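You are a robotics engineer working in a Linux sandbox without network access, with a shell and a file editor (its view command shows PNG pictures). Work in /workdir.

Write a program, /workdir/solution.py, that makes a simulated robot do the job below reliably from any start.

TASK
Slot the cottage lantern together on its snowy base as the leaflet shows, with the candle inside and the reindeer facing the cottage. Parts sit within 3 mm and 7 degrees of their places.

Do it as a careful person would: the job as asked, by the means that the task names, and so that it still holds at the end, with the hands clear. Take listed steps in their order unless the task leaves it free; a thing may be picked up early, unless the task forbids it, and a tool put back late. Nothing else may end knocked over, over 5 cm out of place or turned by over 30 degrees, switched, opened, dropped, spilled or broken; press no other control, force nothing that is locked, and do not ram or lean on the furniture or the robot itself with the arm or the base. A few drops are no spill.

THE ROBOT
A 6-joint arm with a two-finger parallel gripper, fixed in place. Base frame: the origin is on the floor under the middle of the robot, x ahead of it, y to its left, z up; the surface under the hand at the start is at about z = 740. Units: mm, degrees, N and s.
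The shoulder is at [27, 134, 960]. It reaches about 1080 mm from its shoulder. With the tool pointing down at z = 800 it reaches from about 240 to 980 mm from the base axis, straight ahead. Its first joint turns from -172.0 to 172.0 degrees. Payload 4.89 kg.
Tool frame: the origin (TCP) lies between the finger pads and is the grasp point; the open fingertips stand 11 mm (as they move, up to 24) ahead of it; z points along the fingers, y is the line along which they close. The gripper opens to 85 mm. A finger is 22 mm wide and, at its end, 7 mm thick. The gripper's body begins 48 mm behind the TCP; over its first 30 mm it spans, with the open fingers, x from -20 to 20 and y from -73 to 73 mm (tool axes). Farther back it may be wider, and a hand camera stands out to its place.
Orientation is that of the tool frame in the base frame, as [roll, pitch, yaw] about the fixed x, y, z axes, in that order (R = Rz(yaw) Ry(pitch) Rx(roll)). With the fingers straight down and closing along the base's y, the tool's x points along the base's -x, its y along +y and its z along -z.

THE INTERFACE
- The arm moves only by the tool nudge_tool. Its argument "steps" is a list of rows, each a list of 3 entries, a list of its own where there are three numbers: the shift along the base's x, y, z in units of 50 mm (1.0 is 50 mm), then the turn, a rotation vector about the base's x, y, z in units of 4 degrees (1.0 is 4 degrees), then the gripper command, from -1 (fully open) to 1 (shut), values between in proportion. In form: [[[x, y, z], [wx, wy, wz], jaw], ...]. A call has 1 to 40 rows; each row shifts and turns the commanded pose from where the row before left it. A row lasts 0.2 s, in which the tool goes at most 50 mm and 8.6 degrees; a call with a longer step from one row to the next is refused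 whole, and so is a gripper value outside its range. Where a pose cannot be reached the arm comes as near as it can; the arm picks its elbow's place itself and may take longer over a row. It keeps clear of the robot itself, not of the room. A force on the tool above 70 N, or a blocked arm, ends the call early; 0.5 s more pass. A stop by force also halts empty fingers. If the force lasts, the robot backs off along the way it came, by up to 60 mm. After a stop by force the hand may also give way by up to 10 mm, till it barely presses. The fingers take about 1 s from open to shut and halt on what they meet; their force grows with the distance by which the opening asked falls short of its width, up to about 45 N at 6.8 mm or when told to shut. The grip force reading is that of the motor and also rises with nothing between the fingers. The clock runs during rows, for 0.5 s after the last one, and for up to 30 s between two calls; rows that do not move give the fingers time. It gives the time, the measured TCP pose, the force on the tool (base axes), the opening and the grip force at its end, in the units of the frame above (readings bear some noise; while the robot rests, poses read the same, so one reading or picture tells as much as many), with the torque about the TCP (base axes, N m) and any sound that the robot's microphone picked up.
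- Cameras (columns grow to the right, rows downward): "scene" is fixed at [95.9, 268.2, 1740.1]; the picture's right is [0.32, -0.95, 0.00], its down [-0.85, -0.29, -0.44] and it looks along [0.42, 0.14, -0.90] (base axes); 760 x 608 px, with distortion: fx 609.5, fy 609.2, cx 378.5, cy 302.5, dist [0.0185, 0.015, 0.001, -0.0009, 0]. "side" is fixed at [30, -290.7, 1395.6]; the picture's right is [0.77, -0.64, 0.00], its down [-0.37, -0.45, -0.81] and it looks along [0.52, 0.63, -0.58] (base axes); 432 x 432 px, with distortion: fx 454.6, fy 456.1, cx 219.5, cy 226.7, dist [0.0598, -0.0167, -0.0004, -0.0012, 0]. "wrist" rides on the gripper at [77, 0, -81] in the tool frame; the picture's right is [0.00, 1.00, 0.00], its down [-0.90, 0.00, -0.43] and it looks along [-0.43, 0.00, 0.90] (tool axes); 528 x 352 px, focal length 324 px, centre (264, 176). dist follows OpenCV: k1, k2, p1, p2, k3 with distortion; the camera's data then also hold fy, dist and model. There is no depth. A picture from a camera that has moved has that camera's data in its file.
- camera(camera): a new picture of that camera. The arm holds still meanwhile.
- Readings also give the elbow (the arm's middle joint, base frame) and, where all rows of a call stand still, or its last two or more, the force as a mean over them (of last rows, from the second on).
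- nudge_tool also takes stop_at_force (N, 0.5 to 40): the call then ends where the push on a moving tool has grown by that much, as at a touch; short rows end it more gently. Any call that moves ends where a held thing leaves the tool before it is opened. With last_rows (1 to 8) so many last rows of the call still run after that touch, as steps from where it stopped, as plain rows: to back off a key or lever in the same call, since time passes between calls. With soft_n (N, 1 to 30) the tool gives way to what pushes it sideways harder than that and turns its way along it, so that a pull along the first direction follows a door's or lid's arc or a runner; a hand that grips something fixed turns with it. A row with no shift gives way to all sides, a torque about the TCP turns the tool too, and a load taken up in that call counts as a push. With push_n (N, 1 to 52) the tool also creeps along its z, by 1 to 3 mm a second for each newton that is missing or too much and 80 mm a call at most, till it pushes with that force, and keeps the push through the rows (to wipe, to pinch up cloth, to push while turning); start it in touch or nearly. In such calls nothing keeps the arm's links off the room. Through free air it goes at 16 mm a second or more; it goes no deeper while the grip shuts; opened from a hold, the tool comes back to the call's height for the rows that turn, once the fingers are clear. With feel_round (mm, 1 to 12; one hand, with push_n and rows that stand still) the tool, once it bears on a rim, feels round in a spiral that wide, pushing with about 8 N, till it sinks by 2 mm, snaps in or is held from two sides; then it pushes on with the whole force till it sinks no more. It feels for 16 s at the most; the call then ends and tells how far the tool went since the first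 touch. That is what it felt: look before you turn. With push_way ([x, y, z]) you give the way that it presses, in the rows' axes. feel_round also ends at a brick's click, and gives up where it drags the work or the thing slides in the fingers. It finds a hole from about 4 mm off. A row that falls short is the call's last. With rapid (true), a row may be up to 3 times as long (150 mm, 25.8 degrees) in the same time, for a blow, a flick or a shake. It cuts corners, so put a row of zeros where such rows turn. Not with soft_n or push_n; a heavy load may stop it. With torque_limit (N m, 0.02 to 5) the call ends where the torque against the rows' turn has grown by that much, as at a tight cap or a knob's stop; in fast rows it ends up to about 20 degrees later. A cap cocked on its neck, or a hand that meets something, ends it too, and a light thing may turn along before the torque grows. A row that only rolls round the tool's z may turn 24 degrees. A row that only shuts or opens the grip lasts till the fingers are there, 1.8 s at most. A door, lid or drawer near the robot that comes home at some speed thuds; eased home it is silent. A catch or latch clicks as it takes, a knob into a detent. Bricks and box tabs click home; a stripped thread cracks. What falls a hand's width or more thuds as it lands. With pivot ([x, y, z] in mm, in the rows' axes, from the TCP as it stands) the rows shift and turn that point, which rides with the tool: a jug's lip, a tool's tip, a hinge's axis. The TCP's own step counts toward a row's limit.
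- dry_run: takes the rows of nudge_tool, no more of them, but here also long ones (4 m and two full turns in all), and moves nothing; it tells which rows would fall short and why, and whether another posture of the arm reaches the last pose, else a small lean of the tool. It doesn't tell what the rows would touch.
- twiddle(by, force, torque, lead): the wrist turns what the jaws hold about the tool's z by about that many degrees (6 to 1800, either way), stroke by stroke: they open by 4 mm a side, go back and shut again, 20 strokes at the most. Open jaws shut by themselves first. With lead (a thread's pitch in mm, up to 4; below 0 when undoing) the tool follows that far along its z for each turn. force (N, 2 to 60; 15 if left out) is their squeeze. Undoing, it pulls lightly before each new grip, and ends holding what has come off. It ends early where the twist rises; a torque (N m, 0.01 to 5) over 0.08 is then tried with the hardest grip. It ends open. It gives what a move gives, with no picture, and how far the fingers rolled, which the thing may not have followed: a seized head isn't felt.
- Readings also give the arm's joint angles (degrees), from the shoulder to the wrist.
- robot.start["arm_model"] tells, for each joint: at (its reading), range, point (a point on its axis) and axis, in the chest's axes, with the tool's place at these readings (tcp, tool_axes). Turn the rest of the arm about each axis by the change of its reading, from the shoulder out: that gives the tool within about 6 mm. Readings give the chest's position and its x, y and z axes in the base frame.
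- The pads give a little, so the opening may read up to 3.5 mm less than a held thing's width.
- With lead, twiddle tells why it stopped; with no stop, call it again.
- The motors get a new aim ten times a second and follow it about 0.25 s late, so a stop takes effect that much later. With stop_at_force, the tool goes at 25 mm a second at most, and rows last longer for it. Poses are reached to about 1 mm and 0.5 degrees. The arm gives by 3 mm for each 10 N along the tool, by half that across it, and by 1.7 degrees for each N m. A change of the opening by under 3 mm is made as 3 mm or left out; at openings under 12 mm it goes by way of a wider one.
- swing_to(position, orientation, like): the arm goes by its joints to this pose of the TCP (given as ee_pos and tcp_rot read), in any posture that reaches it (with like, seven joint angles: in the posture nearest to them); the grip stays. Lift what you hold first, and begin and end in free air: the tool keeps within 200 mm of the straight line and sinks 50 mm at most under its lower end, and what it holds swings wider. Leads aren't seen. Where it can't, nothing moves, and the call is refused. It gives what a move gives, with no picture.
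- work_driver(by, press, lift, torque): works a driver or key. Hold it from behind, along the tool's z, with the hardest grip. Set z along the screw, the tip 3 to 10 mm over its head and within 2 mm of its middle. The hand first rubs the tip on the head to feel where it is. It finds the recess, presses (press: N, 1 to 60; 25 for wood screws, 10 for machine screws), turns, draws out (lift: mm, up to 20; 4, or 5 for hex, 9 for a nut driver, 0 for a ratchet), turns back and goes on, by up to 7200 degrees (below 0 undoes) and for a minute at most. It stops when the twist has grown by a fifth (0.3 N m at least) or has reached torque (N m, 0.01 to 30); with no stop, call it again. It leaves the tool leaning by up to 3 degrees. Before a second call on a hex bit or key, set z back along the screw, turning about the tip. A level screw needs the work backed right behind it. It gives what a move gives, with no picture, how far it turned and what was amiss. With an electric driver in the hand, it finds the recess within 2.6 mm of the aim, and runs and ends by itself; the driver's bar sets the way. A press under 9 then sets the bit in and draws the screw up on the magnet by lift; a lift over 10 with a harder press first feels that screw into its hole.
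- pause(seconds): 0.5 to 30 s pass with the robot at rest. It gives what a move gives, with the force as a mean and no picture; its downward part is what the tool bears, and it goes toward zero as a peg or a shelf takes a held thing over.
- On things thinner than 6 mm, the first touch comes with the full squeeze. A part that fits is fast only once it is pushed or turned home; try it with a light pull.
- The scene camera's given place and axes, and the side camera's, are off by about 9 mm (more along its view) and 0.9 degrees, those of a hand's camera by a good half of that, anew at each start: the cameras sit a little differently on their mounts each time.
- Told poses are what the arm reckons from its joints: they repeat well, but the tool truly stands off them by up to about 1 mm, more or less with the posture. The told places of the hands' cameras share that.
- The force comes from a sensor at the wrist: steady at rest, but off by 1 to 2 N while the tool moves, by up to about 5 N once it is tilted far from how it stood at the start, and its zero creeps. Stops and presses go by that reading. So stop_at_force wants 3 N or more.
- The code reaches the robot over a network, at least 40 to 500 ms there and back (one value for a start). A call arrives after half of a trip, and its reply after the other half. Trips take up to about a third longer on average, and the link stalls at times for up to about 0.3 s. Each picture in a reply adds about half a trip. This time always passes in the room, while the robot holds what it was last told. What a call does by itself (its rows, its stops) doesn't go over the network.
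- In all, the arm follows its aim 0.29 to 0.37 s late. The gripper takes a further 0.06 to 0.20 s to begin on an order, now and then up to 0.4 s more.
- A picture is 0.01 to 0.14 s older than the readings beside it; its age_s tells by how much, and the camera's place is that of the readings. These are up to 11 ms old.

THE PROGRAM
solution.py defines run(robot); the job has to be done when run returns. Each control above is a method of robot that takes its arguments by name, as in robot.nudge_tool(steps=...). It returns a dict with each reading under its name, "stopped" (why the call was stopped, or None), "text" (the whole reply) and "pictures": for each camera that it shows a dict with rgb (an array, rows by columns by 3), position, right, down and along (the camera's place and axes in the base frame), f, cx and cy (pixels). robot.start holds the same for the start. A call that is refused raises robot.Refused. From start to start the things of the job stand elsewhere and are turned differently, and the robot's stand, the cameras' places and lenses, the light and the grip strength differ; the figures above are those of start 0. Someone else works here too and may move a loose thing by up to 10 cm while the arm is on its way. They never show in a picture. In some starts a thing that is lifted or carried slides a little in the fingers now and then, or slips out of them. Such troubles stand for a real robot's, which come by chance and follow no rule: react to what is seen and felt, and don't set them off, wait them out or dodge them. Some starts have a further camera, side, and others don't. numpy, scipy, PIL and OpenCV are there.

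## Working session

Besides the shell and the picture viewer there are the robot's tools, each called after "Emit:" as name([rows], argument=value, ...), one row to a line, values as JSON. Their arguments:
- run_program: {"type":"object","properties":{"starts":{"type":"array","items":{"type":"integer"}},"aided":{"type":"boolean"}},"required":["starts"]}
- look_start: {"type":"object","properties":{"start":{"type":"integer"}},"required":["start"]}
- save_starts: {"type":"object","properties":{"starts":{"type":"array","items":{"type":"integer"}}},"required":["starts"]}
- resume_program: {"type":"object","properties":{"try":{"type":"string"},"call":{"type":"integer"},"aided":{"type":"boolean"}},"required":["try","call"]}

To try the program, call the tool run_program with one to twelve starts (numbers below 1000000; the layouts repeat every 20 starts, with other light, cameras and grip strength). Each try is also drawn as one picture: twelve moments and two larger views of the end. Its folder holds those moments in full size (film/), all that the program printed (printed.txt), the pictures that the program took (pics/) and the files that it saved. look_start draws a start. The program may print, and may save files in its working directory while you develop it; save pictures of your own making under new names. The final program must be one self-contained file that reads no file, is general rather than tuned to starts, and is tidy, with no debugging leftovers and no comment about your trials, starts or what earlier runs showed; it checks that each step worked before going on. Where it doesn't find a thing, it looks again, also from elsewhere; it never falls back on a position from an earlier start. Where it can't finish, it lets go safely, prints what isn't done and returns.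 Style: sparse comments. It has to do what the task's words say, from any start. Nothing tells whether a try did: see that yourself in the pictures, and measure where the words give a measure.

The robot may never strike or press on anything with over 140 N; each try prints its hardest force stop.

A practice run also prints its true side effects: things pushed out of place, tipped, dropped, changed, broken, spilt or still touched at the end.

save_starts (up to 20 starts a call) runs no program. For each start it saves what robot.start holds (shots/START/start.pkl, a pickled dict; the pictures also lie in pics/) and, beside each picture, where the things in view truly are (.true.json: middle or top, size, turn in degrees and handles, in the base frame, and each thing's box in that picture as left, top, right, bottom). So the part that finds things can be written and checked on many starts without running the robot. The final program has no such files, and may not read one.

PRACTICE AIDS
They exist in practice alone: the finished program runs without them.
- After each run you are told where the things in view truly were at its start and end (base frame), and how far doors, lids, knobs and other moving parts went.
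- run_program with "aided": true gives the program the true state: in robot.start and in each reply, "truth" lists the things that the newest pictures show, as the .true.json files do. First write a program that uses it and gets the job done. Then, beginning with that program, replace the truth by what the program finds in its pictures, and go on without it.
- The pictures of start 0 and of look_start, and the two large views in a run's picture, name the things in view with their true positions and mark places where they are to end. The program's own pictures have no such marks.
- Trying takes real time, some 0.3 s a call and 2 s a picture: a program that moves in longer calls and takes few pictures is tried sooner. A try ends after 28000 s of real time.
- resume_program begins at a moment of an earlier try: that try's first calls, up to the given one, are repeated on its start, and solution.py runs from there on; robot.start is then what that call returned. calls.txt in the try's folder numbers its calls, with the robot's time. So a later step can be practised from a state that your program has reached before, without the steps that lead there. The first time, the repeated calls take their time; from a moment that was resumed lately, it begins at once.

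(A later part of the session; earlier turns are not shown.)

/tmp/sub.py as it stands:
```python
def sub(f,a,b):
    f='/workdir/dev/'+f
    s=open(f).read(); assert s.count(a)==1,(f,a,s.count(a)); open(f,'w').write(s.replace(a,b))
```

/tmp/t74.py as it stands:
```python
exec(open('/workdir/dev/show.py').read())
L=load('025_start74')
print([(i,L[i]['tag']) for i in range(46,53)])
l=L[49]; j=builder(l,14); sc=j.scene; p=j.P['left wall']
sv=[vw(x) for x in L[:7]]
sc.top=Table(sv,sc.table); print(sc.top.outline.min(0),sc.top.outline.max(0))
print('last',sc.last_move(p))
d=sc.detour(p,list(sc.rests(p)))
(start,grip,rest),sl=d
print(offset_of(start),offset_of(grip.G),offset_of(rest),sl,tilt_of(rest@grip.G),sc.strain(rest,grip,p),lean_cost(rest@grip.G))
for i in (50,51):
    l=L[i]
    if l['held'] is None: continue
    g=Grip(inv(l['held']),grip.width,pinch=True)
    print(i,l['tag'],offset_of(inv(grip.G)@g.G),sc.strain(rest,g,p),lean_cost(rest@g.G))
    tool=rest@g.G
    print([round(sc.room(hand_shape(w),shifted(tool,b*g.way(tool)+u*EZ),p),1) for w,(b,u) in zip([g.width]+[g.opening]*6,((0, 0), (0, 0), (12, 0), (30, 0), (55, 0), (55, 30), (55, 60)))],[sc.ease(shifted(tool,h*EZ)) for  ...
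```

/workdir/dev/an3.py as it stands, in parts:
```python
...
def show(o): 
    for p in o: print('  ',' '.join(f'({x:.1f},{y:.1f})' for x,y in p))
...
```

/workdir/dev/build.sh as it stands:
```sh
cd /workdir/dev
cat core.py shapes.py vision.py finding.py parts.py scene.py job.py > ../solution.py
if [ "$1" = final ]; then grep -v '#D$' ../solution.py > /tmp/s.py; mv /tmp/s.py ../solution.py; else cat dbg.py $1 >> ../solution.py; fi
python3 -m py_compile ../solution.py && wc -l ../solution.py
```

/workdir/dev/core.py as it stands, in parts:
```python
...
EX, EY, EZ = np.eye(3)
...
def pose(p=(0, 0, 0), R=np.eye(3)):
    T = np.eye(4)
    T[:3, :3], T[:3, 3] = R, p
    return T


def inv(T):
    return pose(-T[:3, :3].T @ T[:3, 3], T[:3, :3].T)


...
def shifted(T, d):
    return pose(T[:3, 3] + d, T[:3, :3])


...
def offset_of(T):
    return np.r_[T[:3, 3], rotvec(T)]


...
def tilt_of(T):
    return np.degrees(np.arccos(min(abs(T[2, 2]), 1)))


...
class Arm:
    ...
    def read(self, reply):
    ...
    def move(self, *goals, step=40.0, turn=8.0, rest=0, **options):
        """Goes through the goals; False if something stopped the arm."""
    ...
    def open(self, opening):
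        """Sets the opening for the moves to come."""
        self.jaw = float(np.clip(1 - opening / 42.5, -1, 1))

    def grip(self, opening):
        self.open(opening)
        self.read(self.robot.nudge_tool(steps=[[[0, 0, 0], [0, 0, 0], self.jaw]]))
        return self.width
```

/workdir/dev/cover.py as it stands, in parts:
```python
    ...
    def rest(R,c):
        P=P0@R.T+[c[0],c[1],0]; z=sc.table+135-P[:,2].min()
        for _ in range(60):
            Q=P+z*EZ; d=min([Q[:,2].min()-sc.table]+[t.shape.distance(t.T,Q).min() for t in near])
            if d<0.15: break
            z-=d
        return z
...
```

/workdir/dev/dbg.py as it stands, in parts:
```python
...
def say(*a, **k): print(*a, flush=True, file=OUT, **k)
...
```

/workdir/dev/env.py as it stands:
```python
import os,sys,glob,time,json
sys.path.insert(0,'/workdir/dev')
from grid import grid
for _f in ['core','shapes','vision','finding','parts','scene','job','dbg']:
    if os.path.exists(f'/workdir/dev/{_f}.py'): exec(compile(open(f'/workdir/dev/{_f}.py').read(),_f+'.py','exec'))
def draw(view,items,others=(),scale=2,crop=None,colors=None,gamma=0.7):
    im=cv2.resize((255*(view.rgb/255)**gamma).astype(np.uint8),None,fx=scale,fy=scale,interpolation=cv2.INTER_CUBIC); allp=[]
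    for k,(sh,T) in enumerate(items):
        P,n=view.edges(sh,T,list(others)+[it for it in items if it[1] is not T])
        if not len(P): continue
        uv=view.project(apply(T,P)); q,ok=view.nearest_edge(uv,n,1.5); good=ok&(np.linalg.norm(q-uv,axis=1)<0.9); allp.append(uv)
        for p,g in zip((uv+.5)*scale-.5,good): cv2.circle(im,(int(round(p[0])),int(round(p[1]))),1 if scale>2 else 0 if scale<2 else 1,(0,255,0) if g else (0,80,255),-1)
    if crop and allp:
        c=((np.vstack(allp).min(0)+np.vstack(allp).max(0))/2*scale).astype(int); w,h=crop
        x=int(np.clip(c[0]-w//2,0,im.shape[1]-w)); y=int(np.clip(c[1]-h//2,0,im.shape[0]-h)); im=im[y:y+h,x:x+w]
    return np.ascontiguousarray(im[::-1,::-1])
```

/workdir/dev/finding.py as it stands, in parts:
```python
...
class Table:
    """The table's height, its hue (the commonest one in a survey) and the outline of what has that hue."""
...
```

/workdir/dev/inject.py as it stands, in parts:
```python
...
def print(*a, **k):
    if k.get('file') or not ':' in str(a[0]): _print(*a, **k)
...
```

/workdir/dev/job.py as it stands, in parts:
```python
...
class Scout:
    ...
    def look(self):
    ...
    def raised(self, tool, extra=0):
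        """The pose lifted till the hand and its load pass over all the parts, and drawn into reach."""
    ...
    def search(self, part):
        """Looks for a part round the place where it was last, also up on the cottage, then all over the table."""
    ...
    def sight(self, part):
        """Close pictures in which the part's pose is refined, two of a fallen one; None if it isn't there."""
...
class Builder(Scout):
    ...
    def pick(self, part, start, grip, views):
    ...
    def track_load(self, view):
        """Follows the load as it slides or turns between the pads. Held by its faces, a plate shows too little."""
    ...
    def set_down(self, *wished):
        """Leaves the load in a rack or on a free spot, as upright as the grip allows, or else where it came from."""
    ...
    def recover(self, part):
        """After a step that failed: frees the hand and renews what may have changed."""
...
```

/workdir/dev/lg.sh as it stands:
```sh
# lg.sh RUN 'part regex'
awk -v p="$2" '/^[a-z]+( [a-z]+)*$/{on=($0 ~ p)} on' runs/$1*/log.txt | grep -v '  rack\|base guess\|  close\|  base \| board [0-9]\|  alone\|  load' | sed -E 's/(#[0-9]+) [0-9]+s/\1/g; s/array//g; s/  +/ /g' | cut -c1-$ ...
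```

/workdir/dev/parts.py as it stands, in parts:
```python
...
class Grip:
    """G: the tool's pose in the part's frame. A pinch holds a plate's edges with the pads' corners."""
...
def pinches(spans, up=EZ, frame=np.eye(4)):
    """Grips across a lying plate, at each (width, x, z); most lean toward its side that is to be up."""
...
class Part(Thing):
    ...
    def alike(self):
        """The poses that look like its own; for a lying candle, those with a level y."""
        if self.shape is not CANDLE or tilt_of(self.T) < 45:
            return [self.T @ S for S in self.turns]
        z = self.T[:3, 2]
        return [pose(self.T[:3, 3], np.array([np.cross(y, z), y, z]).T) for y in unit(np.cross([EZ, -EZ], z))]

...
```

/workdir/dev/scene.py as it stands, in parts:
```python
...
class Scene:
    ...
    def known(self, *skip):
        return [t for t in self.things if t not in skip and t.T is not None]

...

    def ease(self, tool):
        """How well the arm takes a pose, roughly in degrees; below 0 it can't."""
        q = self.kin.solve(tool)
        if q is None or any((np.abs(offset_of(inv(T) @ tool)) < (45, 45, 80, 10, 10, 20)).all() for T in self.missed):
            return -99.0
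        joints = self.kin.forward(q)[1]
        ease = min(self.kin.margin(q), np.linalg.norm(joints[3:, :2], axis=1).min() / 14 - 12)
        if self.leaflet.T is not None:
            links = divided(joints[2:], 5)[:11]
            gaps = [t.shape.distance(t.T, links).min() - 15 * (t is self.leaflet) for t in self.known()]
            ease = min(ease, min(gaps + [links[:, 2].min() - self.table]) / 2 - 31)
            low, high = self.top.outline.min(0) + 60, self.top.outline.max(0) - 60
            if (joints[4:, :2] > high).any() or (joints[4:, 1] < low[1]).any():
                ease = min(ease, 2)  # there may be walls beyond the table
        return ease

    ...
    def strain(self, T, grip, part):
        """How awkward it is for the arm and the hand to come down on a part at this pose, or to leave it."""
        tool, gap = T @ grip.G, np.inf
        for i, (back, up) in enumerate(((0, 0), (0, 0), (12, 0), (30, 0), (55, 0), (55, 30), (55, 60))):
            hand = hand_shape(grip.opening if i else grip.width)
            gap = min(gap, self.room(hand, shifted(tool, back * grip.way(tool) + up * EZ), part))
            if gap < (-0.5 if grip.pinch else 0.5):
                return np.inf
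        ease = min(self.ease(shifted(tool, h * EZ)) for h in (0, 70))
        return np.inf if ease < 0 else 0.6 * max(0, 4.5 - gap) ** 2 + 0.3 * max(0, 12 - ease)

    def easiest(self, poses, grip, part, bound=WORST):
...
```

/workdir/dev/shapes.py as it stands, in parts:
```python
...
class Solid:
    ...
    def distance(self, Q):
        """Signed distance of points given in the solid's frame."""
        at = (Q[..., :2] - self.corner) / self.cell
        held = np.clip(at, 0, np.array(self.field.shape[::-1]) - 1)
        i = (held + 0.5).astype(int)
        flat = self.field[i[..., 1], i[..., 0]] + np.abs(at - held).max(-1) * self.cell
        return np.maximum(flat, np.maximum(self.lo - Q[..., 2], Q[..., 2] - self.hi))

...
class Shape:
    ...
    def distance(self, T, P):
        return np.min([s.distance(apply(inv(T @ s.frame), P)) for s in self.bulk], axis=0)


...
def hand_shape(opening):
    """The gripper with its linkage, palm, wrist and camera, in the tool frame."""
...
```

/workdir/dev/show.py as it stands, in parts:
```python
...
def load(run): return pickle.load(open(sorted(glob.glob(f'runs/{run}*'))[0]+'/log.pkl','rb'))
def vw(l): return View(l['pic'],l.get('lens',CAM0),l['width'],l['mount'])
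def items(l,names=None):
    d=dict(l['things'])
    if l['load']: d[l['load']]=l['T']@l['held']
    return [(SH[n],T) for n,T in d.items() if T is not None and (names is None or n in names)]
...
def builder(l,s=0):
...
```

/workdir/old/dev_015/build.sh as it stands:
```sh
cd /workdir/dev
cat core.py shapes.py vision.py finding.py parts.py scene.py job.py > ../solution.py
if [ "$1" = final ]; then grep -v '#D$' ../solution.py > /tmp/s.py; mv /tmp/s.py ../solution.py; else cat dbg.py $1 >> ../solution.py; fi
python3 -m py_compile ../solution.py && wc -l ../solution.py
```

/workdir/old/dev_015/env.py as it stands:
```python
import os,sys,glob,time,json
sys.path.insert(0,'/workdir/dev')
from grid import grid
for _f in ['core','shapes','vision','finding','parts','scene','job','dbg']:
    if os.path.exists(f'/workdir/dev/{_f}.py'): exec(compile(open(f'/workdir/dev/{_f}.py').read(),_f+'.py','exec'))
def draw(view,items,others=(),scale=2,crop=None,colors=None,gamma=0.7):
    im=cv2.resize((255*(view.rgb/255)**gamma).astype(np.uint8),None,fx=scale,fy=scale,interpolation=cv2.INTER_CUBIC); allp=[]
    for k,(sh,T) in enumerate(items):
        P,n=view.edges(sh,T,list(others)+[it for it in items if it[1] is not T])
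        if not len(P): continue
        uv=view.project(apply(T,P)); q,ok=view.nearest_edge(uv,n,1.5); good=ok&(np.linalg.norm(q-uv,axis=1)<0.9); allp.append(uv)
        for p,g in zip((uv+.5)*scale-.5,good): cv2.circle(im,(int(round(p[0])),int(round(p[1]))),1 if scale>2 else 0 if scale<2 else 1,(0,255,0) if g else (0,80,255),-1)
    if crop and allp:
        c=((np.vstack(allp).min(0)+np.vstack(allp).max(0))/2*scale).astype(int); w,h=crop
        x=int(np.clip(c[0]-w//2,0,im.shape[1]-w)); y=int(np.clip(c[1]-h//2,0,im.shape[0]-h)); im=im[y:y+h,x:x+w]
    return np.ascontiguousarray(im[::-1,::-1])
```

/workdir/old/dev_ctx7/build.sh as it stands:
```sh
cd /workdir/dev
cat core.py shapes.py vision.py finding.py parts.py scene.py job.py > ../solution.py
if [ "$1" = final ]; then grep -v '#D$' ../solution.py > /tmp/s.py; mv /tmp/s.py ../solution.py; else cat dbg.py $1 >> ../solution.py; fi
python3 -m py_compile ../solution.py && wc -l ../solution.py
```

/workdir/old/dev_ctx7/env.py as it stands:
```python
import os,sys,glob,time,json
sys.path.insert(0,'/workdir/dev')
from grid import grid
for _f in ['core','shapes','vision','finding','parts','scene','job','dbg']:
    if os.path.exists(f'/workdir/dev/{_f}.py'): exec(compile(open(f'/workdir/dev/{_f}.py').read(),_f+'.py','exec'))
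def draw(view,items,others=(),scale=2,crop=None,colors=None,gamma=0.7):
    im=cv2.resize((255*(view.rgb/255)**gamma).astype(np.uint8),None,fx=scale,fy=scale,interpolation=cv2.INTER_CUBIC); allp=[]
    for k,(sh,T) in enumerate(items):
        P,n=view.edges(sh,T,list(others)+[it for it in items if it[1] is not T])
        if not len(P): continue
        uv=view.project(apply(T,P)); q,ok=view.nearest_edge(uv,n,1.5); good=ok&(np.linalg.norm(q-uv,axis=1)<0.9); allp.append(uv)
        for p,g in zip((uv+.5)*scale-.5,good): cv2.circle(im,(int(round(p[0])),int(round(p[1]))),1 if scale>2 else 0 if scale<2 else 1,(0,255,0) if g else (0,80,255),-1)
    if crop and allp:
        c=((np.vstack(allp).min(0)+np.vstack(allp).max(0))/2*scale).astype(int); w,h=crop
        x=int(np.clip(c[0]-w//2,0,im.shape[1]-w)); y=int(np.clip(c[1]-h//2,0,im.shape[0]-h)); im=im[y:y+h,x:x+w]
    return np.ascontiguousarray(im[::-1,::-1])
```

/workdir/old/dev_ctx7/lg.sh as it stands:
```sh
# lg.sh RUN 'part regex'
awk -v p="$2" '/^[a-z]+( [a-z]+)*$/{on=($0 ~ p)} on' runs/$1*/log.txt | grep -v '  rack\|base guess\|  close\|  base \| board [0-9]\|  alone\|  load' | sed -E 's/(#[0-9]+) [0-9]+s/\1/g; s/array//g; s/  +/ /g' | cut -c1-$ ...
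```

```bash
cd /workdir; cat >> /tmp/t74.py <<'E'
l=L[50]; p.T=l['T']@l['held']; g=Grip(inv(l['held']),grip.width,pinch=True)
print('load in hand:',offset_of(p.T),sc.strain(rest,g,p),[sc.ease(shifted(rest@g.G,h*EZ)) for h in (0,70)])
E
OMP_NUM_THREADS=1 python3 /tmp/t74.py | tail -1; bash dev/lg.sh 025_start62 'tabbed' 135 | grep -v "spot\|sight\| out " | sed -n 1,60p
```

```text
load in hand: [508.9 400.8 876.4  90.1   0.1  -0.2] inf [np.float64(-25.852253373510678), np.float64(9.005435046097034)]
tabbed fir half
 near [-0.1 -0.1 0.3 0.3 -0.1 0.1] tilt 0 grip 4 False [ 0. 0. 42.4]
 grip 4.1 force [ 1.5 0.8 -0.9] err [ 0.4 -0.1 -0.1 -0.3 -0.1 0.4]
 found tabbed fir half [ 603.6 130.2 760.6 -103.5 -8.5 12.9] 76 ('err', ([ 0. , -1.1, -0. ]), 104)
 near [ 0.1 0.1 0.1 0.3 -0.2 0.1] tilt 14 grip 34 True [ 0. 22.1 55. ]
 pinch False [ 1.7 0.6 -0.7] [-0.2 0. -2.7] [ 0. 0. -2.2]
 grip 34.0 force [1.2 0.2 2.5] err [-0.7 -0.2 2.1 -0.2 -0.4 0.2]
 rest 1 False False
 rest 10 True False
 rest 8 True False
 rest 120 False False
 rest 180 False False
 down [-0.1 0.3 -0.7 0.3 -0.2 -0.1] [ 1.3 0.3 -0.7] True
 near [ 0.1 0.2 0.1 0.3 -0.2 0.1] tilt 14 grip 34 True [ 0. 22.1 55. ]
 pinch False [1.7 0. 0.1] [ 0.4 0.4 -2.8] [ 0. 0. -2.2]
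 grip 34.0 force [ 1.5 -0.3 2.1] err [-0.7 0. 2.2 -0. 0.1 -0.3]
 rest 1 False (([762. , 8.5, 743.1, 90. , 0. , 0. ]), 0)
 down [ 0.1 0.2 0. 0.2 0.1 -0.4] [1.1 0.7 0.3] True
 near [ 0.1 -0.1 -0.1 -0. -0. 0.3] tilt 60 grip 34 True [ 0. 20. 68.4]
 pinch False [-0.4 0.5 1.9] [ 0.8 -0.2 -1.7] [ 0. 0. -2.2]
 missed True 29.9 [-1.3 0.8 0.2 0.2 0.2 -0. ]
TROUBLE tabbed fir half the fingers didn't get hold of it
 near [ 0. -0. -0. 0.1 0.1 0.1] tilt 60 grip 34 True [ 0. -20. 68.4]
 pinch False [-0.6 1.5 1.7] [-0.5 0.1 -1.7] [ 0. 0. -2.2]
 grip 32.0 force [0.9 1.3 3.5] err [-1.2 -1. 0.3 0.2 0.2 -0.1]
 found tabbed fir half [694. 160.2 742.1 80.8 46.9 46.8] 90 ('err', ([ 0.2, -1.9, 0.1]), 90)
 near [ 0.2 -0.1 0.1 0.2 0.1 -0.2] tilt 0 grip 46 True [ 0. 20.6 30. ]
 pinch False [0.8 0.8 0.9] [-0.1 -1. -2. ] [ 0. 0. -2.2]
 grip 45.9 force [ 0.6 -0.5 3.1] err [ 0.9 0.9 0.8 -0.1 0. 0.2]
 rest 1 False (([762. , 8.5, 743.1, 90. , 0. , 0. ]), 0)
 down [-0.2 -1.1 -0.6 0. -0.2 0. ] [2. 0. 0.3] True
 near [ 0.2 -0.1 0. 0.2 0. 0. ] tilt 60 grip 34 True [ 0. -20. 68.4]
 pinch False [-0.8 0.6 2.9] [-0.4 -0.6 -1.7] [ 0. 0. -2.2]
 missed True 27.5 [-1.2 -0.3 -0.2 0.1 0.3 -0. ]
TROUBLE tabbed fir half the fingers didn't get hold of it
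 found tabbed fir half [760.7 28. 742.2 89.9 -0.4 -1.4] 90 ('err', ([ 0.1, -1.5, 0.3]), 90)
 near [-0. -0. 0. 0.2 0.1 -0.1] tilt 40 grip 34 True [ 0. 23.7 62. ]
 pinch False [-0.3 0.6 1. ] [-0.3 -0.6 -0.6] [ 0. 0. -2.2]
 missed True 28.6 [ 0.4 0.1 -1.6 0.2 0.4 -0.1]
TROUBLE tabbed fir half the fingers didn't get hold of it
 near [-0.3 0.2 0.2 -0.2 -0.1 -0.2] tilt 40 grip 34 True [ 0. 23.7 62. ]
 pinch False [0.2 1.8 1.1] [-0.4 -1.1 -1.2] [ 0. 0. -2.2]
 grip 31.6 force [-0.4 0.5 2.1] err [-1.1 -0.6 0.6 -0.1 0.1 0.1]
 found tabbed fir half [762.2 39.8 742. 89.9 -2.2 -2.8] 90 ('err', ([-0.6, -1.7, 0. ]), 90)
 near [-0.1 0. 0. -0.2 -0.1 -0.1] tilt 40 grip 34 True [ 0. 23.7 62. ]
 pinch False [0.3 1.5 0.4] [ 0.9 0.3 -1. ] [ 0. 0. -2.2]
 missed True 29.2 [-0.3 0.5 0.9 -0.4 0.2 -0. ]
TROUBLE tabbed fir half the fingers didn't get hold of it
 near [ 0.2 -0.2 0. -0. -0.1 -0. ] tilt 40 grip 34 True [ 0. -23.7 62. ]
 pinch False [-0.3 1.1 0.6] [ 0.1 -0.2 -1.4] [ 0. 0. -2.2]
 missed True 27.2 [ 0.3 0. -0.9 0. 0.1 0.4]
TROUBLE tabbed fir half the fingers didn't get hold of it
```

```bash
cd /workdir; python3 - <<'E'
exec(open('/tmp/sub.py').read())
sub('scene.py','def ease(self, tool):','def ease(self, tool, *skip):')
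sub('scene.py','- 15 * (t is self.leaflet) for t in self.known()]','- 15 * (t is self.leaflet) for t in self.known(*skip)]')
sub('scene.py','self.ease(shifted(tool, h * EZ)) for h in (0, 70))','self.ease(shifted(tool, h * EZ), part) for h in (0, 70))')
E
cat > /tmp/st.py <<'E'
import glob,re,collections,sys
S=collections.defaultdict(list)
for f in sorted(glob.glob('runs/*/log.txt')):
    if int(f[5:8])<int(sys.argv[1]): continue
    part=None; cur=None
    for ln in open(f):
        ln=ln.rstrip()
        if re.fullmatch(r'[a-z]+( [a-z]+)*',ln): part=ln.replace('left ','').replace('right ',''); cur=None; continue
        m=re.search(r'near \[.*\] tilt (\d+) grip ([\d.]+) (True|False) \[(.*)\]',ln)
        if m:
            cur=None
            if m[3]=='True':
                cur=['ok',f[5:8]+'/'+f.split('start')[1].split('/')[0]]; S[(part,m[2],round(int(m[1])/10)*10)].append(cur)
        elif cur and cur[0]=='ok':
            if 'missed' in ln: cur[0]='MISS' if 'True' in ln else 'block'
            elif 'slipped' in ln: cur[0]='slip'
            elif 'sight' in ln: cur=None
            elif 'spot' in ln: cur[0]='slip?'
for k,v in sorted(S.items()): print(k,dict(collections.Counter(x[0] for x in v)),sorted({x[1] for x in v if x[0]!='ok'}))
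E
python3 /tmp/st.py 14; grep -n "FIR" -A6 dev/shapes.py | head -40
```

```text
('chimney roof', '80', 20) {'ok': 2} []
('door gable', '40', 50) {'ok': 1} []
('door gable', '56.4', 0) {'ok': 1} []
('door gable', '56.4', 10) {'ok': 2} []
('door gable', '56.4', 30) {'ok': 6} []
('door gable', '56.4', 60) {'ok': 1} []
('door gable', '68.4', 30) {'ok': 1} []
('fence', '40.3', 0) {'ok': 1, 'slip': 2} ['021/6']
('fence', '40.3', 20) {'ok': 1} []
('fence', '40.3', 40) {'ok': 6} []
('fence', '40.3', 50) {'slip': 1} ['016/11']
('fence', '40.3', 60) {'ok': 1} []
('fence', '47', 0) {'ok': 23, 'slip': 1} ['018/17']
('fence', '47', 10) {'ok': 1} []
('fence', '47', 20) {'ok': 2} []
('fence', '47', 30) {'ok': 1} []
('fence', '47', 40) {'slip': 3, 'ok': 10} ['016/11', '018/17', '025/68']
('fence', '47', 50) {'ok': 1} []
('fence', '47', 60) {'ok': 3} []
('pointed fir half', '34', 0) {'ok': 2} []
('pointed fir half', '34', 30) {'ok': 2, 'slip': 1} ['021/17']
('pointed fir half', '46', 0) {'ok': 7} []
('pointed fir half', '46', 20) {'block': 4} ['021/10']
('pointed fir half', '56', 0) {'ok': 2} []
('reindeer', '31', 30) {'slip': 1, 'ok': 3} ['016/4']
('reindeer', '31', 40) {'ok': 3} []
('reindeer', '40', 0) {'ok': 2} []
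('reindeer', '46.2', 10) {'ok': 1} []
('reindeer', '46.2', 30) {'ok': 1} []
('reindeer', '46.2', 40) {'ok': 1} []
('reindeer', '46.2', 50) {'ok': 2} []
('reindeer', '46.2', 60) {'ok': 1} []
('tabbed fir half', '34', 10) {'ok': 2} []
('tabbed fir half', '34', 20) {'MISS': 1} ['015/3']
('tabbed fir half', '34', 30) {'MISS': 3, 'ok': 2} ['015/3', '018/14']
('tabbed fir half', '34', 40) {'slip': 2, 'ok': 1, 'MISS': 3} ['018/6', '025/62']
('tabbed fir half', '34', 60) {'MISS': 2, 'slip': 1} ['025/62']
('tabbed fir half', '46', 0) {'ok': 1} []
('tabbed fir half', '46', 30) {'ok': 1} []
('wall', '58.6', 0) {'ok': 1} []
('wall', '58.6', 20) {'ok': 1} []
('wall', '58.6', 30) {'ok': 2} []
('wall', '58.6', 40) {'ok': 25, 'slip': 4} ['025/74']
('wall', '58.6', 60) {'slip': 1} ['018/6']
('window gable', '56.4', 10) {'ok': 2} []
('window gable', '56.4', 30) {'ok': 5} []
('window gable', '56.4', 40) {'ok': 2, 'slip': 1} ['021/6']
('window gable', '68.4', 10) {'ok': 1} []
('window gable', '68.4', 40) {'ok': 2} []
179:TABBED_FIR = plate([mirrored(BOUGHS + [(7.6, 76), (3.8, 76), (2.3, 73.5), (2.3, 42)])], 24)
180:POINTED_FIR = plate([mirrored([(2.3, 42), (2.3, 2.5), (3.8, 0)] + BOUGHS + [(0, 92)])])
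181-REINDEER = plate([DEER, [(-10.4, 4.2), (12.7, 4.2), (11, 21), (-9.7, 21.2)]], 24)
182-FENCE = plate([[(-23.5, 0), (23.5, 0)] + PICKETS] + [box(x, 11.2, 3, 10) for x in (-15, -5, 5, 15)], 24)
183-
184-# Roofs: origin in the middle of the top face, x toward the scalloped eave.
185-SHEET = [[(-40, 48), (-40, -48)] + [p for y in range(-42, 43, 12) for p in arc(34, y, 6, -90, 60, 30)] + [(34, 48)],
186-         box(-16, 32, 15, 5), box(-16, -32, 15, 5)]
```

```bash
cd /workdir; grep -n "^BOUGHS" dev/shapes.py; cat > /tmp/tf.py <<'E'
exec(open('/workdir/dev/show.py').read())
L=load('025_start62')
c=[i for i,l in enumerate(L) if l['tag']=='pick' and l['things']['tabbed fir half'] is not None and abs(l['things']['tabbed fir half'][0,3]-762)<3]
l=L[c[0]]; j=builder(l,2); sc=j.scene; p=j.P['tabbed fir half']
sc.top=Table([vw(x) for x in L[:7]],sc.table)
places=[sc.base.T@p.place@S for S in p.turns]
for g in p.spares:
    if g.pinch:
        own=p.shape.distance(inv(g.G),hand_shape(g.width+2).points).min()
        a=sc.easiest(p.alike(),g,p); b=sc.easiest(places,g,p)
        if g.G[1,3]>0 and g.G[0,1]>0: print(g.width,offset_of(g.G)[:3],'cost',round(g.cost,1),'own',round(own,1),'start',a[0] is not None and round(a[1],1),'place',b[0] is not None and round(b[1],1), round(tilt_of(p.T@g.G)))
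E
OMP_NUM_THREADS=1 python3 /tmp/tf.py
```

```text
166:BOUGHS = [(28, 0), (28, 6), (16, 30), (23, 30), (11, 55), (17, 55)]
46 [ 0.  19.2 42.1] cost 11.3 own 1.1 start 17.8 place False 60
46 [ 0.  15.4 39.9] cost 7.5 own 1.6 start False place False 60
46 [ 0.  22.5 35.9] cost 8.8 own 1.2 start 11.2 place False 40
46 [ 0.  18.7 36.6] cost 5.0 own 1.6 start False place False 40
46 [ 0.  23.1 32.6] cost 7.5 own 1.0 start 9.4 place False 30
46 [ 0.  19.3 34.8] cost 3.8 own 1.6 start False place False 30
46 [ 0.  20.6 30. ] cost 3.8 own 1.6 start 7.2 place False 0
46 [ 0.  16.8 30. ] cost 0.0 own 2.1 start False place False 0
46 [ 0.  23.2 28.9] cost 6.9 own 1.0 start 8.7 place False 25
46 [ 0.  19.4 25.7] cost 3.1 own 1.0 start False place False 25
46 [ 0.  21.2 20.8] cost 10.1 own 1.3 start False place False 50
46 [ 0.  17.4 21.5] cost 6.2 own 1.6 start False place False 50
34 [ 0.  20.  68.4] cost 13.3 own 1.0 start 17.6 place 4.9 60
34 [ 0.  16.2 66.2] cost 9.5 own 1.6 start False place 8.0 60
34 [ 0.  23.7 62. ] cost 10.8 own 1.4 start 11.0 place 15.8 40
34 [ 0.  19.9 62.6] cost 7.0 own 1.7 start False place 16.3 40
34 [ 0.  24.5 58.4] cost 9.6 own 1.0 start 9.3 place 23.2 30
34 [ 0.  20.7 60.6] cost 5.8 own 1.6 start False place 18.6 30
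34 [ 0.  22.1 55. ] cost 5.8 own 1.4 start 7.1 place False 0
34 [ 0.  18.3 55. ] cost 2.0 own 1.4 start False place False 0
34 [ 0.  24.6 53.3] cost 8.9 own 1.0 start 8.6 place False 25
34 [ 0.  20.8 50.1] cost 5.1 own 1.0 start False place False 25
34 [ 0.  22.2 44.6] cost 12.1 own 1.4 start False place False 50
34 [ 0.  18.4 45.3] cost 8.2 own 1.6 start False place False 50
56 [ 0.  18.3 13.5] cost 15.3 own 1.0 start 18.0 place False 60
56 [ 0.  14.5 11.3] cost 11.5 own 1.0 start False place False 60
56 [ 0.  21.1  7.8] cost 12.8 own 1.0 start 11.3 place False 40
56 [ 0.  17.3  8.4] cost 9.0 own 1.0 start False place False 40
56 [ 0.  21.5  4.7] cost 11.6 own 1.0 start 9.6 place False 30
56 [ 0.  17.7  6.9] cost 7.8 own 1.0 start False place False 30
56 [ 0.  18.7  3. ] cost 7.8 own 1.0 start 7.4 place False 0
56 [ 0.  14.9  3. ] cost 4.0 own 2.6 start False place False 0
56 [ 0.  21.5  2.7] cost 10.9 own 1.0 start 8.9 place False 25
56 [ 0.  17.7 -0.5] cost 7.1 own 1.0 start False place False 25
56 [ 0.  20.  -4.8] cost 14.1 own 1.0 start False place False 50
56 [ 0.  16.2 -4.1] cost 10.2 own 1.2 start False place False 50
```

```bash
cd /workdir; python3 - <<'E'
exec(open('/workdir/dev/show.py').read())
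L=load('025_start62')
print([(i,l['tag']) for i,l in enumerate(L) if l['things']['tabbed fir half'] is not None and abs(l['things']['tabbed fir half'][0,3]-762)<3][:6])
E
cat > /tmp/exp.py <<'E'
def experiment(self, part):
    sc = self.scene; home = None
    for (w, z), slant, dz in [(s, a, d) for d in (-2.5, -4, -1) for s in ((34, 55), (46, 30)) for a in (60, 40, 30)]:
        try:
            views = self.sight(part)
            if not views:
                self.search(part); views = self.sight(part)
            if home is None: home = pose(part.T[:3, 3] + EZ, part.T[:3, :3])
            gs = pinches([(w, 0, z + dz)])
            keys = [k for k in itertools.product((0, 1), (60, 40, 30, 0, -25, -50), (1.2, 5), (0, 1))]
            gs = [g for g, k in zip(gs, keys) if k[1] == slant and k[2] == 1.2]
            opts = [(sc.easiest(part.alike(), g, part), g) for g in gs]
            opts = [(c, T, g) for (T, c), g in opts if T is not None]
            if not opts:
                say('EXP', w, slant, dz, 'infeasible'); continue
            c, T, g = min(opts, key=lambda o: o[0])
            self.pick(part, T, g, views)
            w0 = self.arm.width
            self.arm.move(self.raised(self.arm.aim)); self.track_load(self.look())
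            say('EXP', w, slant, dz, 'ok', w0, self.arm.width, offset_of(g.G @ self.held))
            self.set_down(([home @ S for S in part.turns], False))
        except Trouble as e:
            say('EXP', w, slant, dz, 'FAIL', e, self.arm.width)
            if self.load: self.recover(part)
Builder.install = experiment
E

```

```text
[(116, 'sight'), (117, 'sight'), (118, 'pick'), (119, 'sight'), (120, 'sight'), (121, 'pick')]
```

```bash
cd /workdir; python3 dev/resume.py 025_start62 116 'tabbed fir half' "$(cat /tmp/exp.py)"; bash dev/build.sh x5.py; ls runs | tail -3
```

```text
call ['579', '1281.4', 's', 'camera']
1797 ../solution.py
025_start72
025_start74
025_start77
```

Emit:
resume_program(try="025_start62", call=579, aided=true)

```text
start 62: the program ran to its end; ended at 2368 s after 557 calls; force stops 0; side effects: none; picture: runs/026_start62/film.png
truly, at the start (base frame, mm): snowy base middle [570.0, 295.0, 748.0], turned -9.0 degrees; battery candle middle [711.0, -37.0, 758.0], turned -100.0 degrees; door gable middle [633.0, 585.0, 796.0], turned -79.0 degrees; window gable middle [610.0, 713.0, 796.0], turned -79.0 degrees; side wall middle [558.0, 704.0, 772.0], turned -79.0 degrees; side wall middle [582.0, 576.0, 772.0], turned -79.0 degrees; dormer roof middle [441.0, 703.0, 766.0], turned 83.0 degrees; chimney roof middle [413.0, 548.0, 766.0], turned -4.0 degrees; tabbed fir half middle [630.0, 96.0, 787.0], turned -94.0 degrees; pointed fir half middle [624.0, 8.0, 789.0], turned -94.0 degrees; reindeer middle [618.0, -76.0, 783.0], turned -94.0 degrees; picket fence middle [558.0, 63.0, 764.0], turned -94.0 degrees; picket fence middle [551.0, -37.0, 764.0], turned -94.0 degrees; garden board middle [554.0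, 13.0, 747.0], turned -94.0 degrees
truly, at the end (base frame, mm): snowy base middle [570.0, 295.0, 748.0], turned -9.0 degrees; battery candle middle [542.0, 318.0, 770.0], turned 162.0 degrees; door gable middle [536.0, 286.0, 797.0], turned -10.0 degrees; window gable middle [547.0, 349.0, 797.0], turned -9.0 degrees; side wall middle [579.0, 311.0, 785.0], turned 80.0 degrees; side wall middle [504.0, 324.0, 785.0], turned 80.0 degrees; dormer roof middle [503.0, 323.0, 832.0], turned -10.0 degrees; chimney roof middle [583.0, 310.0, 837.0], turned -10.0 degrees; tabbed fir half middle [762.0, -24.0, 742.0], turned -180.0 degrees; pointed fir half middle [624.0, 8.0, 789.0], turned -94.0 degrees; reindeer middle [618.0, -76.0, 783.0], turned -94.0 degrees; picket fence middle [558.0, 63.0, 764.0], turned -94.0 degrees; picket fence middle [551.0, -37.0, 764.0], turned -94.0 degrees; garden board middle [554.0, 13.0, 747.0], turned -94.0 degrees; cottage lantern leaflet middle [864.0, 321.0, 873.0], turned -83.0 degrees
placed 7 clock 2366
```

```bash
cd /workdir; grep -a EXP runs/026_start62/log.txt | sed -E 's/(#[0-9]+ [0-9]+s )+//' | cut -c1-130
```

```text
EXP 34 60 -2.5 ok 34.0 34.0 [-0.4  1.  -1.  -0.6 -0.   0. ]
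EXP 34 40 -2.5 ok 34.0 34.0 [-0.4  0.8  0.1 -0.2  0.7 -0. ]
EXP 34 40 -2.5 FAIL it slipped out of the fingers 29.9
EXP 34 30 -2.5 ok 34.0 34.0 [-3.6 -3.6 -0.6 -5.   3.5 -0. ]
EXP 34 30 -2.5 FAIL it slipped out of the fingers 28.6
EXP 46 60 -2.5 ok 45.9 45.9 [-0.3  1.  -2.   0.1 -0.1 -0.2]
EXP 46 60 -2.5 FAIL it slipped out of the fingers 39.1
EXP 46 40 -2.5 ok 45.9 45.9 [ 0.3  0.8 -2.2  0.1 -0.1 -0.3]
EXP 46 30 -2.5 ok 45.9 45.9 [ 0.3  1.   0.5  0.1  0.1 -0.1]
EXP 46 30 -2.5 FAIL it slipped out of the fingers 39.1
EXP 34 60 -4 FAIL it slipped out of the fingers 29.6
EXP 34 40 -4 FAIL the fingers didn't get hold of it 41.1
EXP 34 30 -4 FAIL the fingers didn't get hold of it 40.8
EXP 46 60 -4 FAIL it slipped out of the fingers 41.5
EXP 46 40 -4 ok 45.9 45.9 [ 0.4  0.7 -1.2 -0.2 -0.1 -0.1]
EXP 46 30 -4 FAIL the fingers didn't get hold of it 53.7
EXP 34 60 -1 ok 34.0 34.0 [-0.   1.1 -0.8 -0.6 -0.4 -0.1]
EXP 34 40 -1 ok 34.0 34.0 [-0.2  0.7 -0.3 -0.2  0.6  0. ]
EXP 34 30 -1 ok 34.0 34.0 [ 0.2  1.1 -0.5  0.1  0.1 -0.1]
EXP 46 60 -1 ok 45.9 45.9 [-0.4  0.9 -1.6 -0.5  0.1 -0.1]
EXP 46 40 -1 FAIL it slipped out of the fingers 42.2
EXP 46 30 -1 ok 45.9 45.9 [ 0.5  0.9 -0.4 -0.2 -0.4  0.1]
```

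```bash
cd /workdir; grep -av "spot\|  rack\| out \|alone\|sight\|found" runs/026_start62/log.txt | sed -E 's/(#[0-9]+ [0-9]+s )+//; s/array//g; s/  +/ /g' | cut -c1-110 | grep -av "^ near\|^ rest" | sed -n 3,95p
```

```text
 pinch False [-0.7 1.6 2.6] [-0.1 -0.4 -1.2] [ 0. 0. -2.2]
 grip 34.0 force [0.3 2.3 5. ] err [-0.9 0.1 0. 0.2 0.2 0.3]
 load 0.81 323 [ 1.1 -0.4 0.2 -0. -0.4 0. ]
EXP 34 60 -2.5 ok 34.0 34.0 [-0.4 1. -1. -0.6 -0. 0. ]
 load 0.81 323 [ 0. -0. -0. -0.1 -0. -0.1]
 load 0.83 325 [ 0.4 -0. -0.3 -0.1 -0.2 -0.1]
 down [-0.4 0.2 0.6 0. -0.1 -0.3] [-0.4 2.1 1.7] True
 pinch False [-0.1 0.6 0.4] [ 0.7 0.7 -1.7] [ 0. 0. -2.2]
 grip 34.0 force [0.6 1.5 3.6] err [ 0. -0.3 1.2 -0.2 -0.1 -0.1]
 load 0.77 226 [-0.5 -0.3 0.4 -0.5 0.1 -0.5]
EXP 34 40 -2.5 ok 34.0 34.0 [-0.4 0.8 0.1 -0.2 0.7 -0. ]
 load 0.74 226 [ 0. -0. -0.1 -0.1 0. -0.1]
base guess [569.8 292.8 756.1 0. -0. -9.4] 7.6
 close 0.98 255
 pinch False [ 0.9 -0.9 1.7] [-0.7 0.5 -1.2] [ 0. 0. -2.2]
 grip 34.0 force [ 0. -0.4 3.5] err [-1.4 0. -0.4 0.1 0.3 -0.2]
 load 0.95 241 [ 1.9 -0.2 -0. 1.8 -4.7 -3. ]
EXP 34 30 -2.5 ok 34.0 34.0 [-3.6 -3.6 -0.6 -5. 3.5 -0. ]
 load 0.96 245 [-0.2 -0. -0. 0. 0.3 -0.2]
 load 0.95 242 [-0.1 -0. -0.1 0. 0.2 -0.1]
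 pinch False [-0.2 0.5 3.1] [ 1.1 -0.7 -1.5] [ 0. 0. -2.2]
 grip 45.9 force [-1.5 0.3 7.7] err [-1. 1.4 -0.4 0.2 -0.2 0.1]
 load 0.96 203 [ 0.8 -0.3 0.9 0. -0.1 0.2]
EXP 46 60 -2.5 ok 45.9 45.9 [-0.3 1. -2. 0.1 -0.1 -0.2]
 load 0.96 203 [-0. 0. -0. 0. 0.1 0. ]
 pinch False [0.9 1.4 0.5] [-0.1 -1.8 -1.7] [ 0. 0. -2.2]
 grip 45.9 force [-0.1 1.3 3.8] err [ 1.6 -0. -0.5 0.1 0. -0.2]
 load 0.8 307 [-0.6 -0.3 0.4 -0.1 -0. 0.3]
EXP 46 40 -2.5 ok 45.9 45.9 [ 0.3 0.8 -2.2 0.1 -0.1 -0.3]
 load 0.8 303 [-0. -0. 0.1 -0. -0. 0.1]
 load 0.84 303 [-0. -0. 0.1 -0.1 -0. 0. ]
 down [-0. -1. 0.4 -0.1 0.2 0. ] [0.7 1.8 1.3] True
 pinch False [-0.2 0.7 -0.2] [ 0.5 1.2 -1.7] [ 0. 0. -2.2]
 grip 45.9 force [-0.1 1.4 2.9] err [-0.3 -0.4 1.2 -0. 0.1 0.2]
 load 0.84 313 [-0.3 -0.3 0.1 -0.1 -0. -0. ]
EXP 46 30 -2.5 ok 45.9 45.9 [ 0.3 1. 0.5 0.1 0.1 -0.1]
 load 0.83 312 [ 0. 0. 0. -0. -0. 0.]
 load 0.83 316 [ 0.1 0. -0.2 0. -0. -0. ]
 pinch False [0.3 2. 2.3] [-0. -0.8 -1.2] [ 0. 0. -2.2]
 grip 34.0 force [-0.3 3.2 4.2] err [-1.1 0.3 -0.2 -0.3 -0. 0.2]
 pinch False [ 0.8 1.5 -0.7] [ 1.4 0.5 -1. ] [ 0. 0. -2.2]
 missed True 29.9 [ 0.2 -1.4 0.9 -0. 0. 0.1]
EXP 34 40 -4 FAIL the fingers didn't get hold of it 41.1
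 pinch False [0.4 2.6 1.4] [ 1.1 0.1 -1.7] [ 0. 0. -2.2]
 missed True 29.6 [ 0.3 -1.5 0.6 0.4 0.2 0. ]
EXP 34 30 -4 FAIL the fingers didn't get hold of it 40.8
 pinch False [-0.5 1. 1.2] [ 1.2 -0.4 -1.4] [ 0. 0. -2.2]
 grip 45.9 force [0.8 2. 1.2] err [-0.8 0.5 0.2 0. -0.3 0.2]
 pinch False [-0.6 1.3 -0.7] [-1.3 -0.9 -1.8] [ 0. 0. -2.2]
 grip 45.9 force [-1. 2.2 2.6] err [ 1.2 0.5 -0. 0. 0.1 -0.1]
 load 0.8 302 [-0.3 -0.4 0.2 -0. 0.3 0.1]
EXP 46 40 -4 ok 45.9 45.9 [ 0.4 0.7 -1.2 -0.2 -0.1 -0.1]
 load 0.8 302 [-0. -0. 0. -0. -0. 0.]
 load 0.83 306 [ 0. 0. -0.1 -0. -0. -0. ]
 down [ 0.7 -0.8 0.4 0.1 -0.1 -0.2] [1.1 0.7 1. ] True
 pinch False [-0.4 0.8 1.2] [-0.1 0.7 -2.3] [ 0. 0. -2.2]
 missed True 41.5 [ 0.1 -1. 0.7 0.1 0.1 0. ]
EXP 46 30 -4 FAIL the fingers didn't get hold of it 53.7
 pinch False [0. 0.5 2.1] [-0.4 -0.1 -1.9] [ 0. 0. -2.2]
 grip 34.0 force [0. 1.9 3.2] err [-1.3 -0.3 0.5 0. 0.3 0. ]
 load 0.85 327 [ 0.7 -0.4 0.4 -0.3 -0.3 0.3]
EXP 34 60 -1 ok 34.0 34.0 [-0. 1.1 -0.8 -0.6 -0.4 -0.1]
 load 0.85 325 [ 0. -0. -0. -0. -0. -0.1]
 load 0.8 326 [ 0.5 -0.1 -0.4 -0.1 -0.4 -0.1]
 down [-0.4 0.3 0.4 0.1 -0.1 0.1] [0.4 2.1 1.4] True
 pinch False [-0.8 1.2 3. ] [ 0.1 0.3 -1.7] [ 0. 0. -2.2]
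 grip 34.0 force [1. 1.4 3.4] err [ 0.4 0. 1.1 0. -0.1 -0.1]
 load 0.76 228 [-0.6 -0.4 0.7 -0.4 0.1 -0.5]
EXP 34 40 -1 ok 34.0 34.0 [-0.2 0.7 -0.3 -0.2 0.6 0. ]
 load 0.71 228 [ 0. -0. -0. -0.1 -0. -0.1]
 load 0.79 227 [-0. -0. 0.1 -0.1 -0. 0. ]
 down [ 0.3 -1. 0.3 0. 0.3 -0.1] [0.4 2.3 0.9] True
 pinch False [0.9 0.9 0.7] [ 1. 0.4 -1.7] [ 0. 0. -2.2]
 grip 34.0 force [-0.4 1.2 2.7] err [ 0. -1.1 1.1 0. 0.2 -0.2]
 load 0.87 236 [-0.8 -0.3 0.4 -0.1 0. -0.1]
EXP 34 30 -1 ok 34.0 34.0 [ 0.2 1.1 -0.5 0.1 0.1 -0.1]
 load 0.87 238 [-0. -0.1 0. -0.1 0. 0.1]
 load 0.88 239 [ 0. 0. -0.1 0. 0. -0. ]
 down [-0.1 -0.9 0.5 0. 0.1 0.2] [1.3 1.7 0.1] True
 pinch False [-0.1 1.2 0.7] [ 0. -0.2 -1.6] [ 0. 0. -2.2]
 grip 45.9 force [0.2 0.8 3.5] err [-1.1 -0.1 0.2 -0.1 0.1 0.2]
 load 0.98 205 [ 0.9 -0.3 1.1 0.1 -0.4 0. ]
EXP 46 60 -1 ok 45.9 45.9 [-0.4 0.9 -1.6 -0.5 0.1 -0.1]
 load 0.98 207 [-0. -0. 0. -0. 0. -0.]
 load 0.9 203 [ 0.4 -0. -0.3 -0.1 -0.4 -0.1]
 down [-0.2 -0.2 -0.2 -0.2 0.2 0. ] [0.1 1.9 1.5] True
 pinch False [ 0.7 1.6 -0.2] [-0.2 -0.2 -1.5] [ 0. 0. -2.2]
 grip 45.9 force [0.1 1.9 2.5] err [ 1.1 0.1 0.4 0.3 -0.1 0.3]
 pinch False [0.3 2. 1.2] [-0.4 -0. -1.9] [ 0. 0. -2.2]
 grip 45.9 force [-0.3 0.6 4.3] err [ 0.2 0.7 0.5 -0.2 0. -0.1]
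 load 0.88 313 [-0.6 -0.3 -0.1 0.3 0.2 0.3]
EXP 46 30 -1 ok 45.9 45.9 [ 0.5 0.9 -0.4 -0.2 -0.4 0.1]
 load 0.88 314 [-0. -0. 0. 0. -0. 0.]
```

```bash
cd /workdir; sed -n 100,165p dev/shapes.py; head -3 runs/026_start62/calls.txt; grep -n "left the tool" -r runs/026_start62/calls.txt | head
```

```text
                back = inv(T @ solid.frame)
                ok[ok] = ~solid.hides(apply(back, eye), apply(back, P[ok]))
    return ok


class Shape:
    def __init__(self, *solids, plain=(), edges=None):
        """Plain solids take up room, but their edges are not looked for."""
        self.solids, self.bulk = solids, solids + tuple(plain)
        self.edges = np.vstack([s.edges() for s in solids]) if edges is None else edges
        self.points = np.vstack([s.edges() for s in self.bulk])[:, :3]
        self.middle = (self.points.min(0) + self.points.max(0)) / 2
        self.radius = np.linalg.norm(self.points - self.middle, axis=1).max()

    def shown(self, eye):
        """The edge points that can be seen from this place in the shape's frame."""
        e = self.edges
        ray = unit(eye - e[:, :3])
        a, b = (ray * e[:, 6:9]).sum(1) > 0, (ray * e[:, 9:12]).sum(1) > 0
        e = e[np.where(e[:, 12] > 0, a != b, a | b) & (np.abs((ray * e[:, 3:6]).sum(1)) < 0.985)]
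        return e[unhidden(eye, e[:, :3], [(self, np.eye(4))])]

    def moved(self, T):
        shape = copy.copy(self)
        shape.solids, shape.bulk = ([s.moved(T) for s in solids] for solids in (self.solids, self.bulk))
        shape.edges, shape.points, shape.middle = moved_edges(self.edges, T), apply(T, self.points), apply(T, self.middle)
        return shape

    def distance(self, T, P):
        return np.min([s.distance(apply(inv(T @ s.frame), P)) for s in self.bulk], axis=0)


def turned(profile, step):
    """The edges of a round body with this (radius, z) profile; they show only on its outline."""
    P = np.array([(r, 0, z) for r, z in profile], float)
    sides = np.diff(P, axis=0)
    normals, out = np.cross(EY, unit(sides)), []
    for i, (p, side, n) in enumerate(zip(P, sides, normals)):
        if i and p[0] > 10:
            out.append(np.r_[p, EY, n, normals[i - 1]])
        count = round(abs(side[2]) / 1.5 - 0.3)
        for k in range(count):
            out.append(np.r_[p + side * (k + 0.5) / count, unit(side), rot(EZ * step / 2) @ n, rot(-EZ * step / 2) @ n])
    out = np.reshape(out, (-1, 4, 3))
    return np.array([np.r_[(e @ rot(EZ * a).T).ravel(), 1] for a in np.arange(0, 360, step) for e in out])


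# Plates: x along the plate, z up from the shoulder that stands on the base.
UPRIGHT = pose(R=rot(EX * 90))
TAB = 11.0
PITCH = 40.0
RIDGE = 93.6


def plate(loops, tab=0):
    parts = [Solid(loops, -2, 2, UPRIGHT, spacing=1.8)]
    if tab:
        half = [(tab / 2 - 1.2, -TAB), (tab / 2, 1.2 - TAB), (tab / 2, 0)]
        parts.append(Solid([mirrored(half)], -2, 2, UPRIGHT))
    return Shape(*parts)


GABLE = mirrored([(50, 0), (50, 51.6), (41.8, 58.5), (40.3, 56), (40.3, 30), (35.7, 30), (35.7, 56),
                  (34.2, 58.8), (34.2, 64.9), (24.5, 73), (28.2, 77.5), (28.1, 79.2), (19.2, 86.6),
                  (17.5, 86.5), (13.8, 82), (0, RIDGE)])
STAR = [tuple(np.array([0, 66]) + (7.5, 3.5)[k % 2] * heading(90 + 36 * k)[:2]) for k in range(10)]
1 1.6 s nudge_tool
2 1.9 s dry_run
3 4.7 s nudge_tool
```

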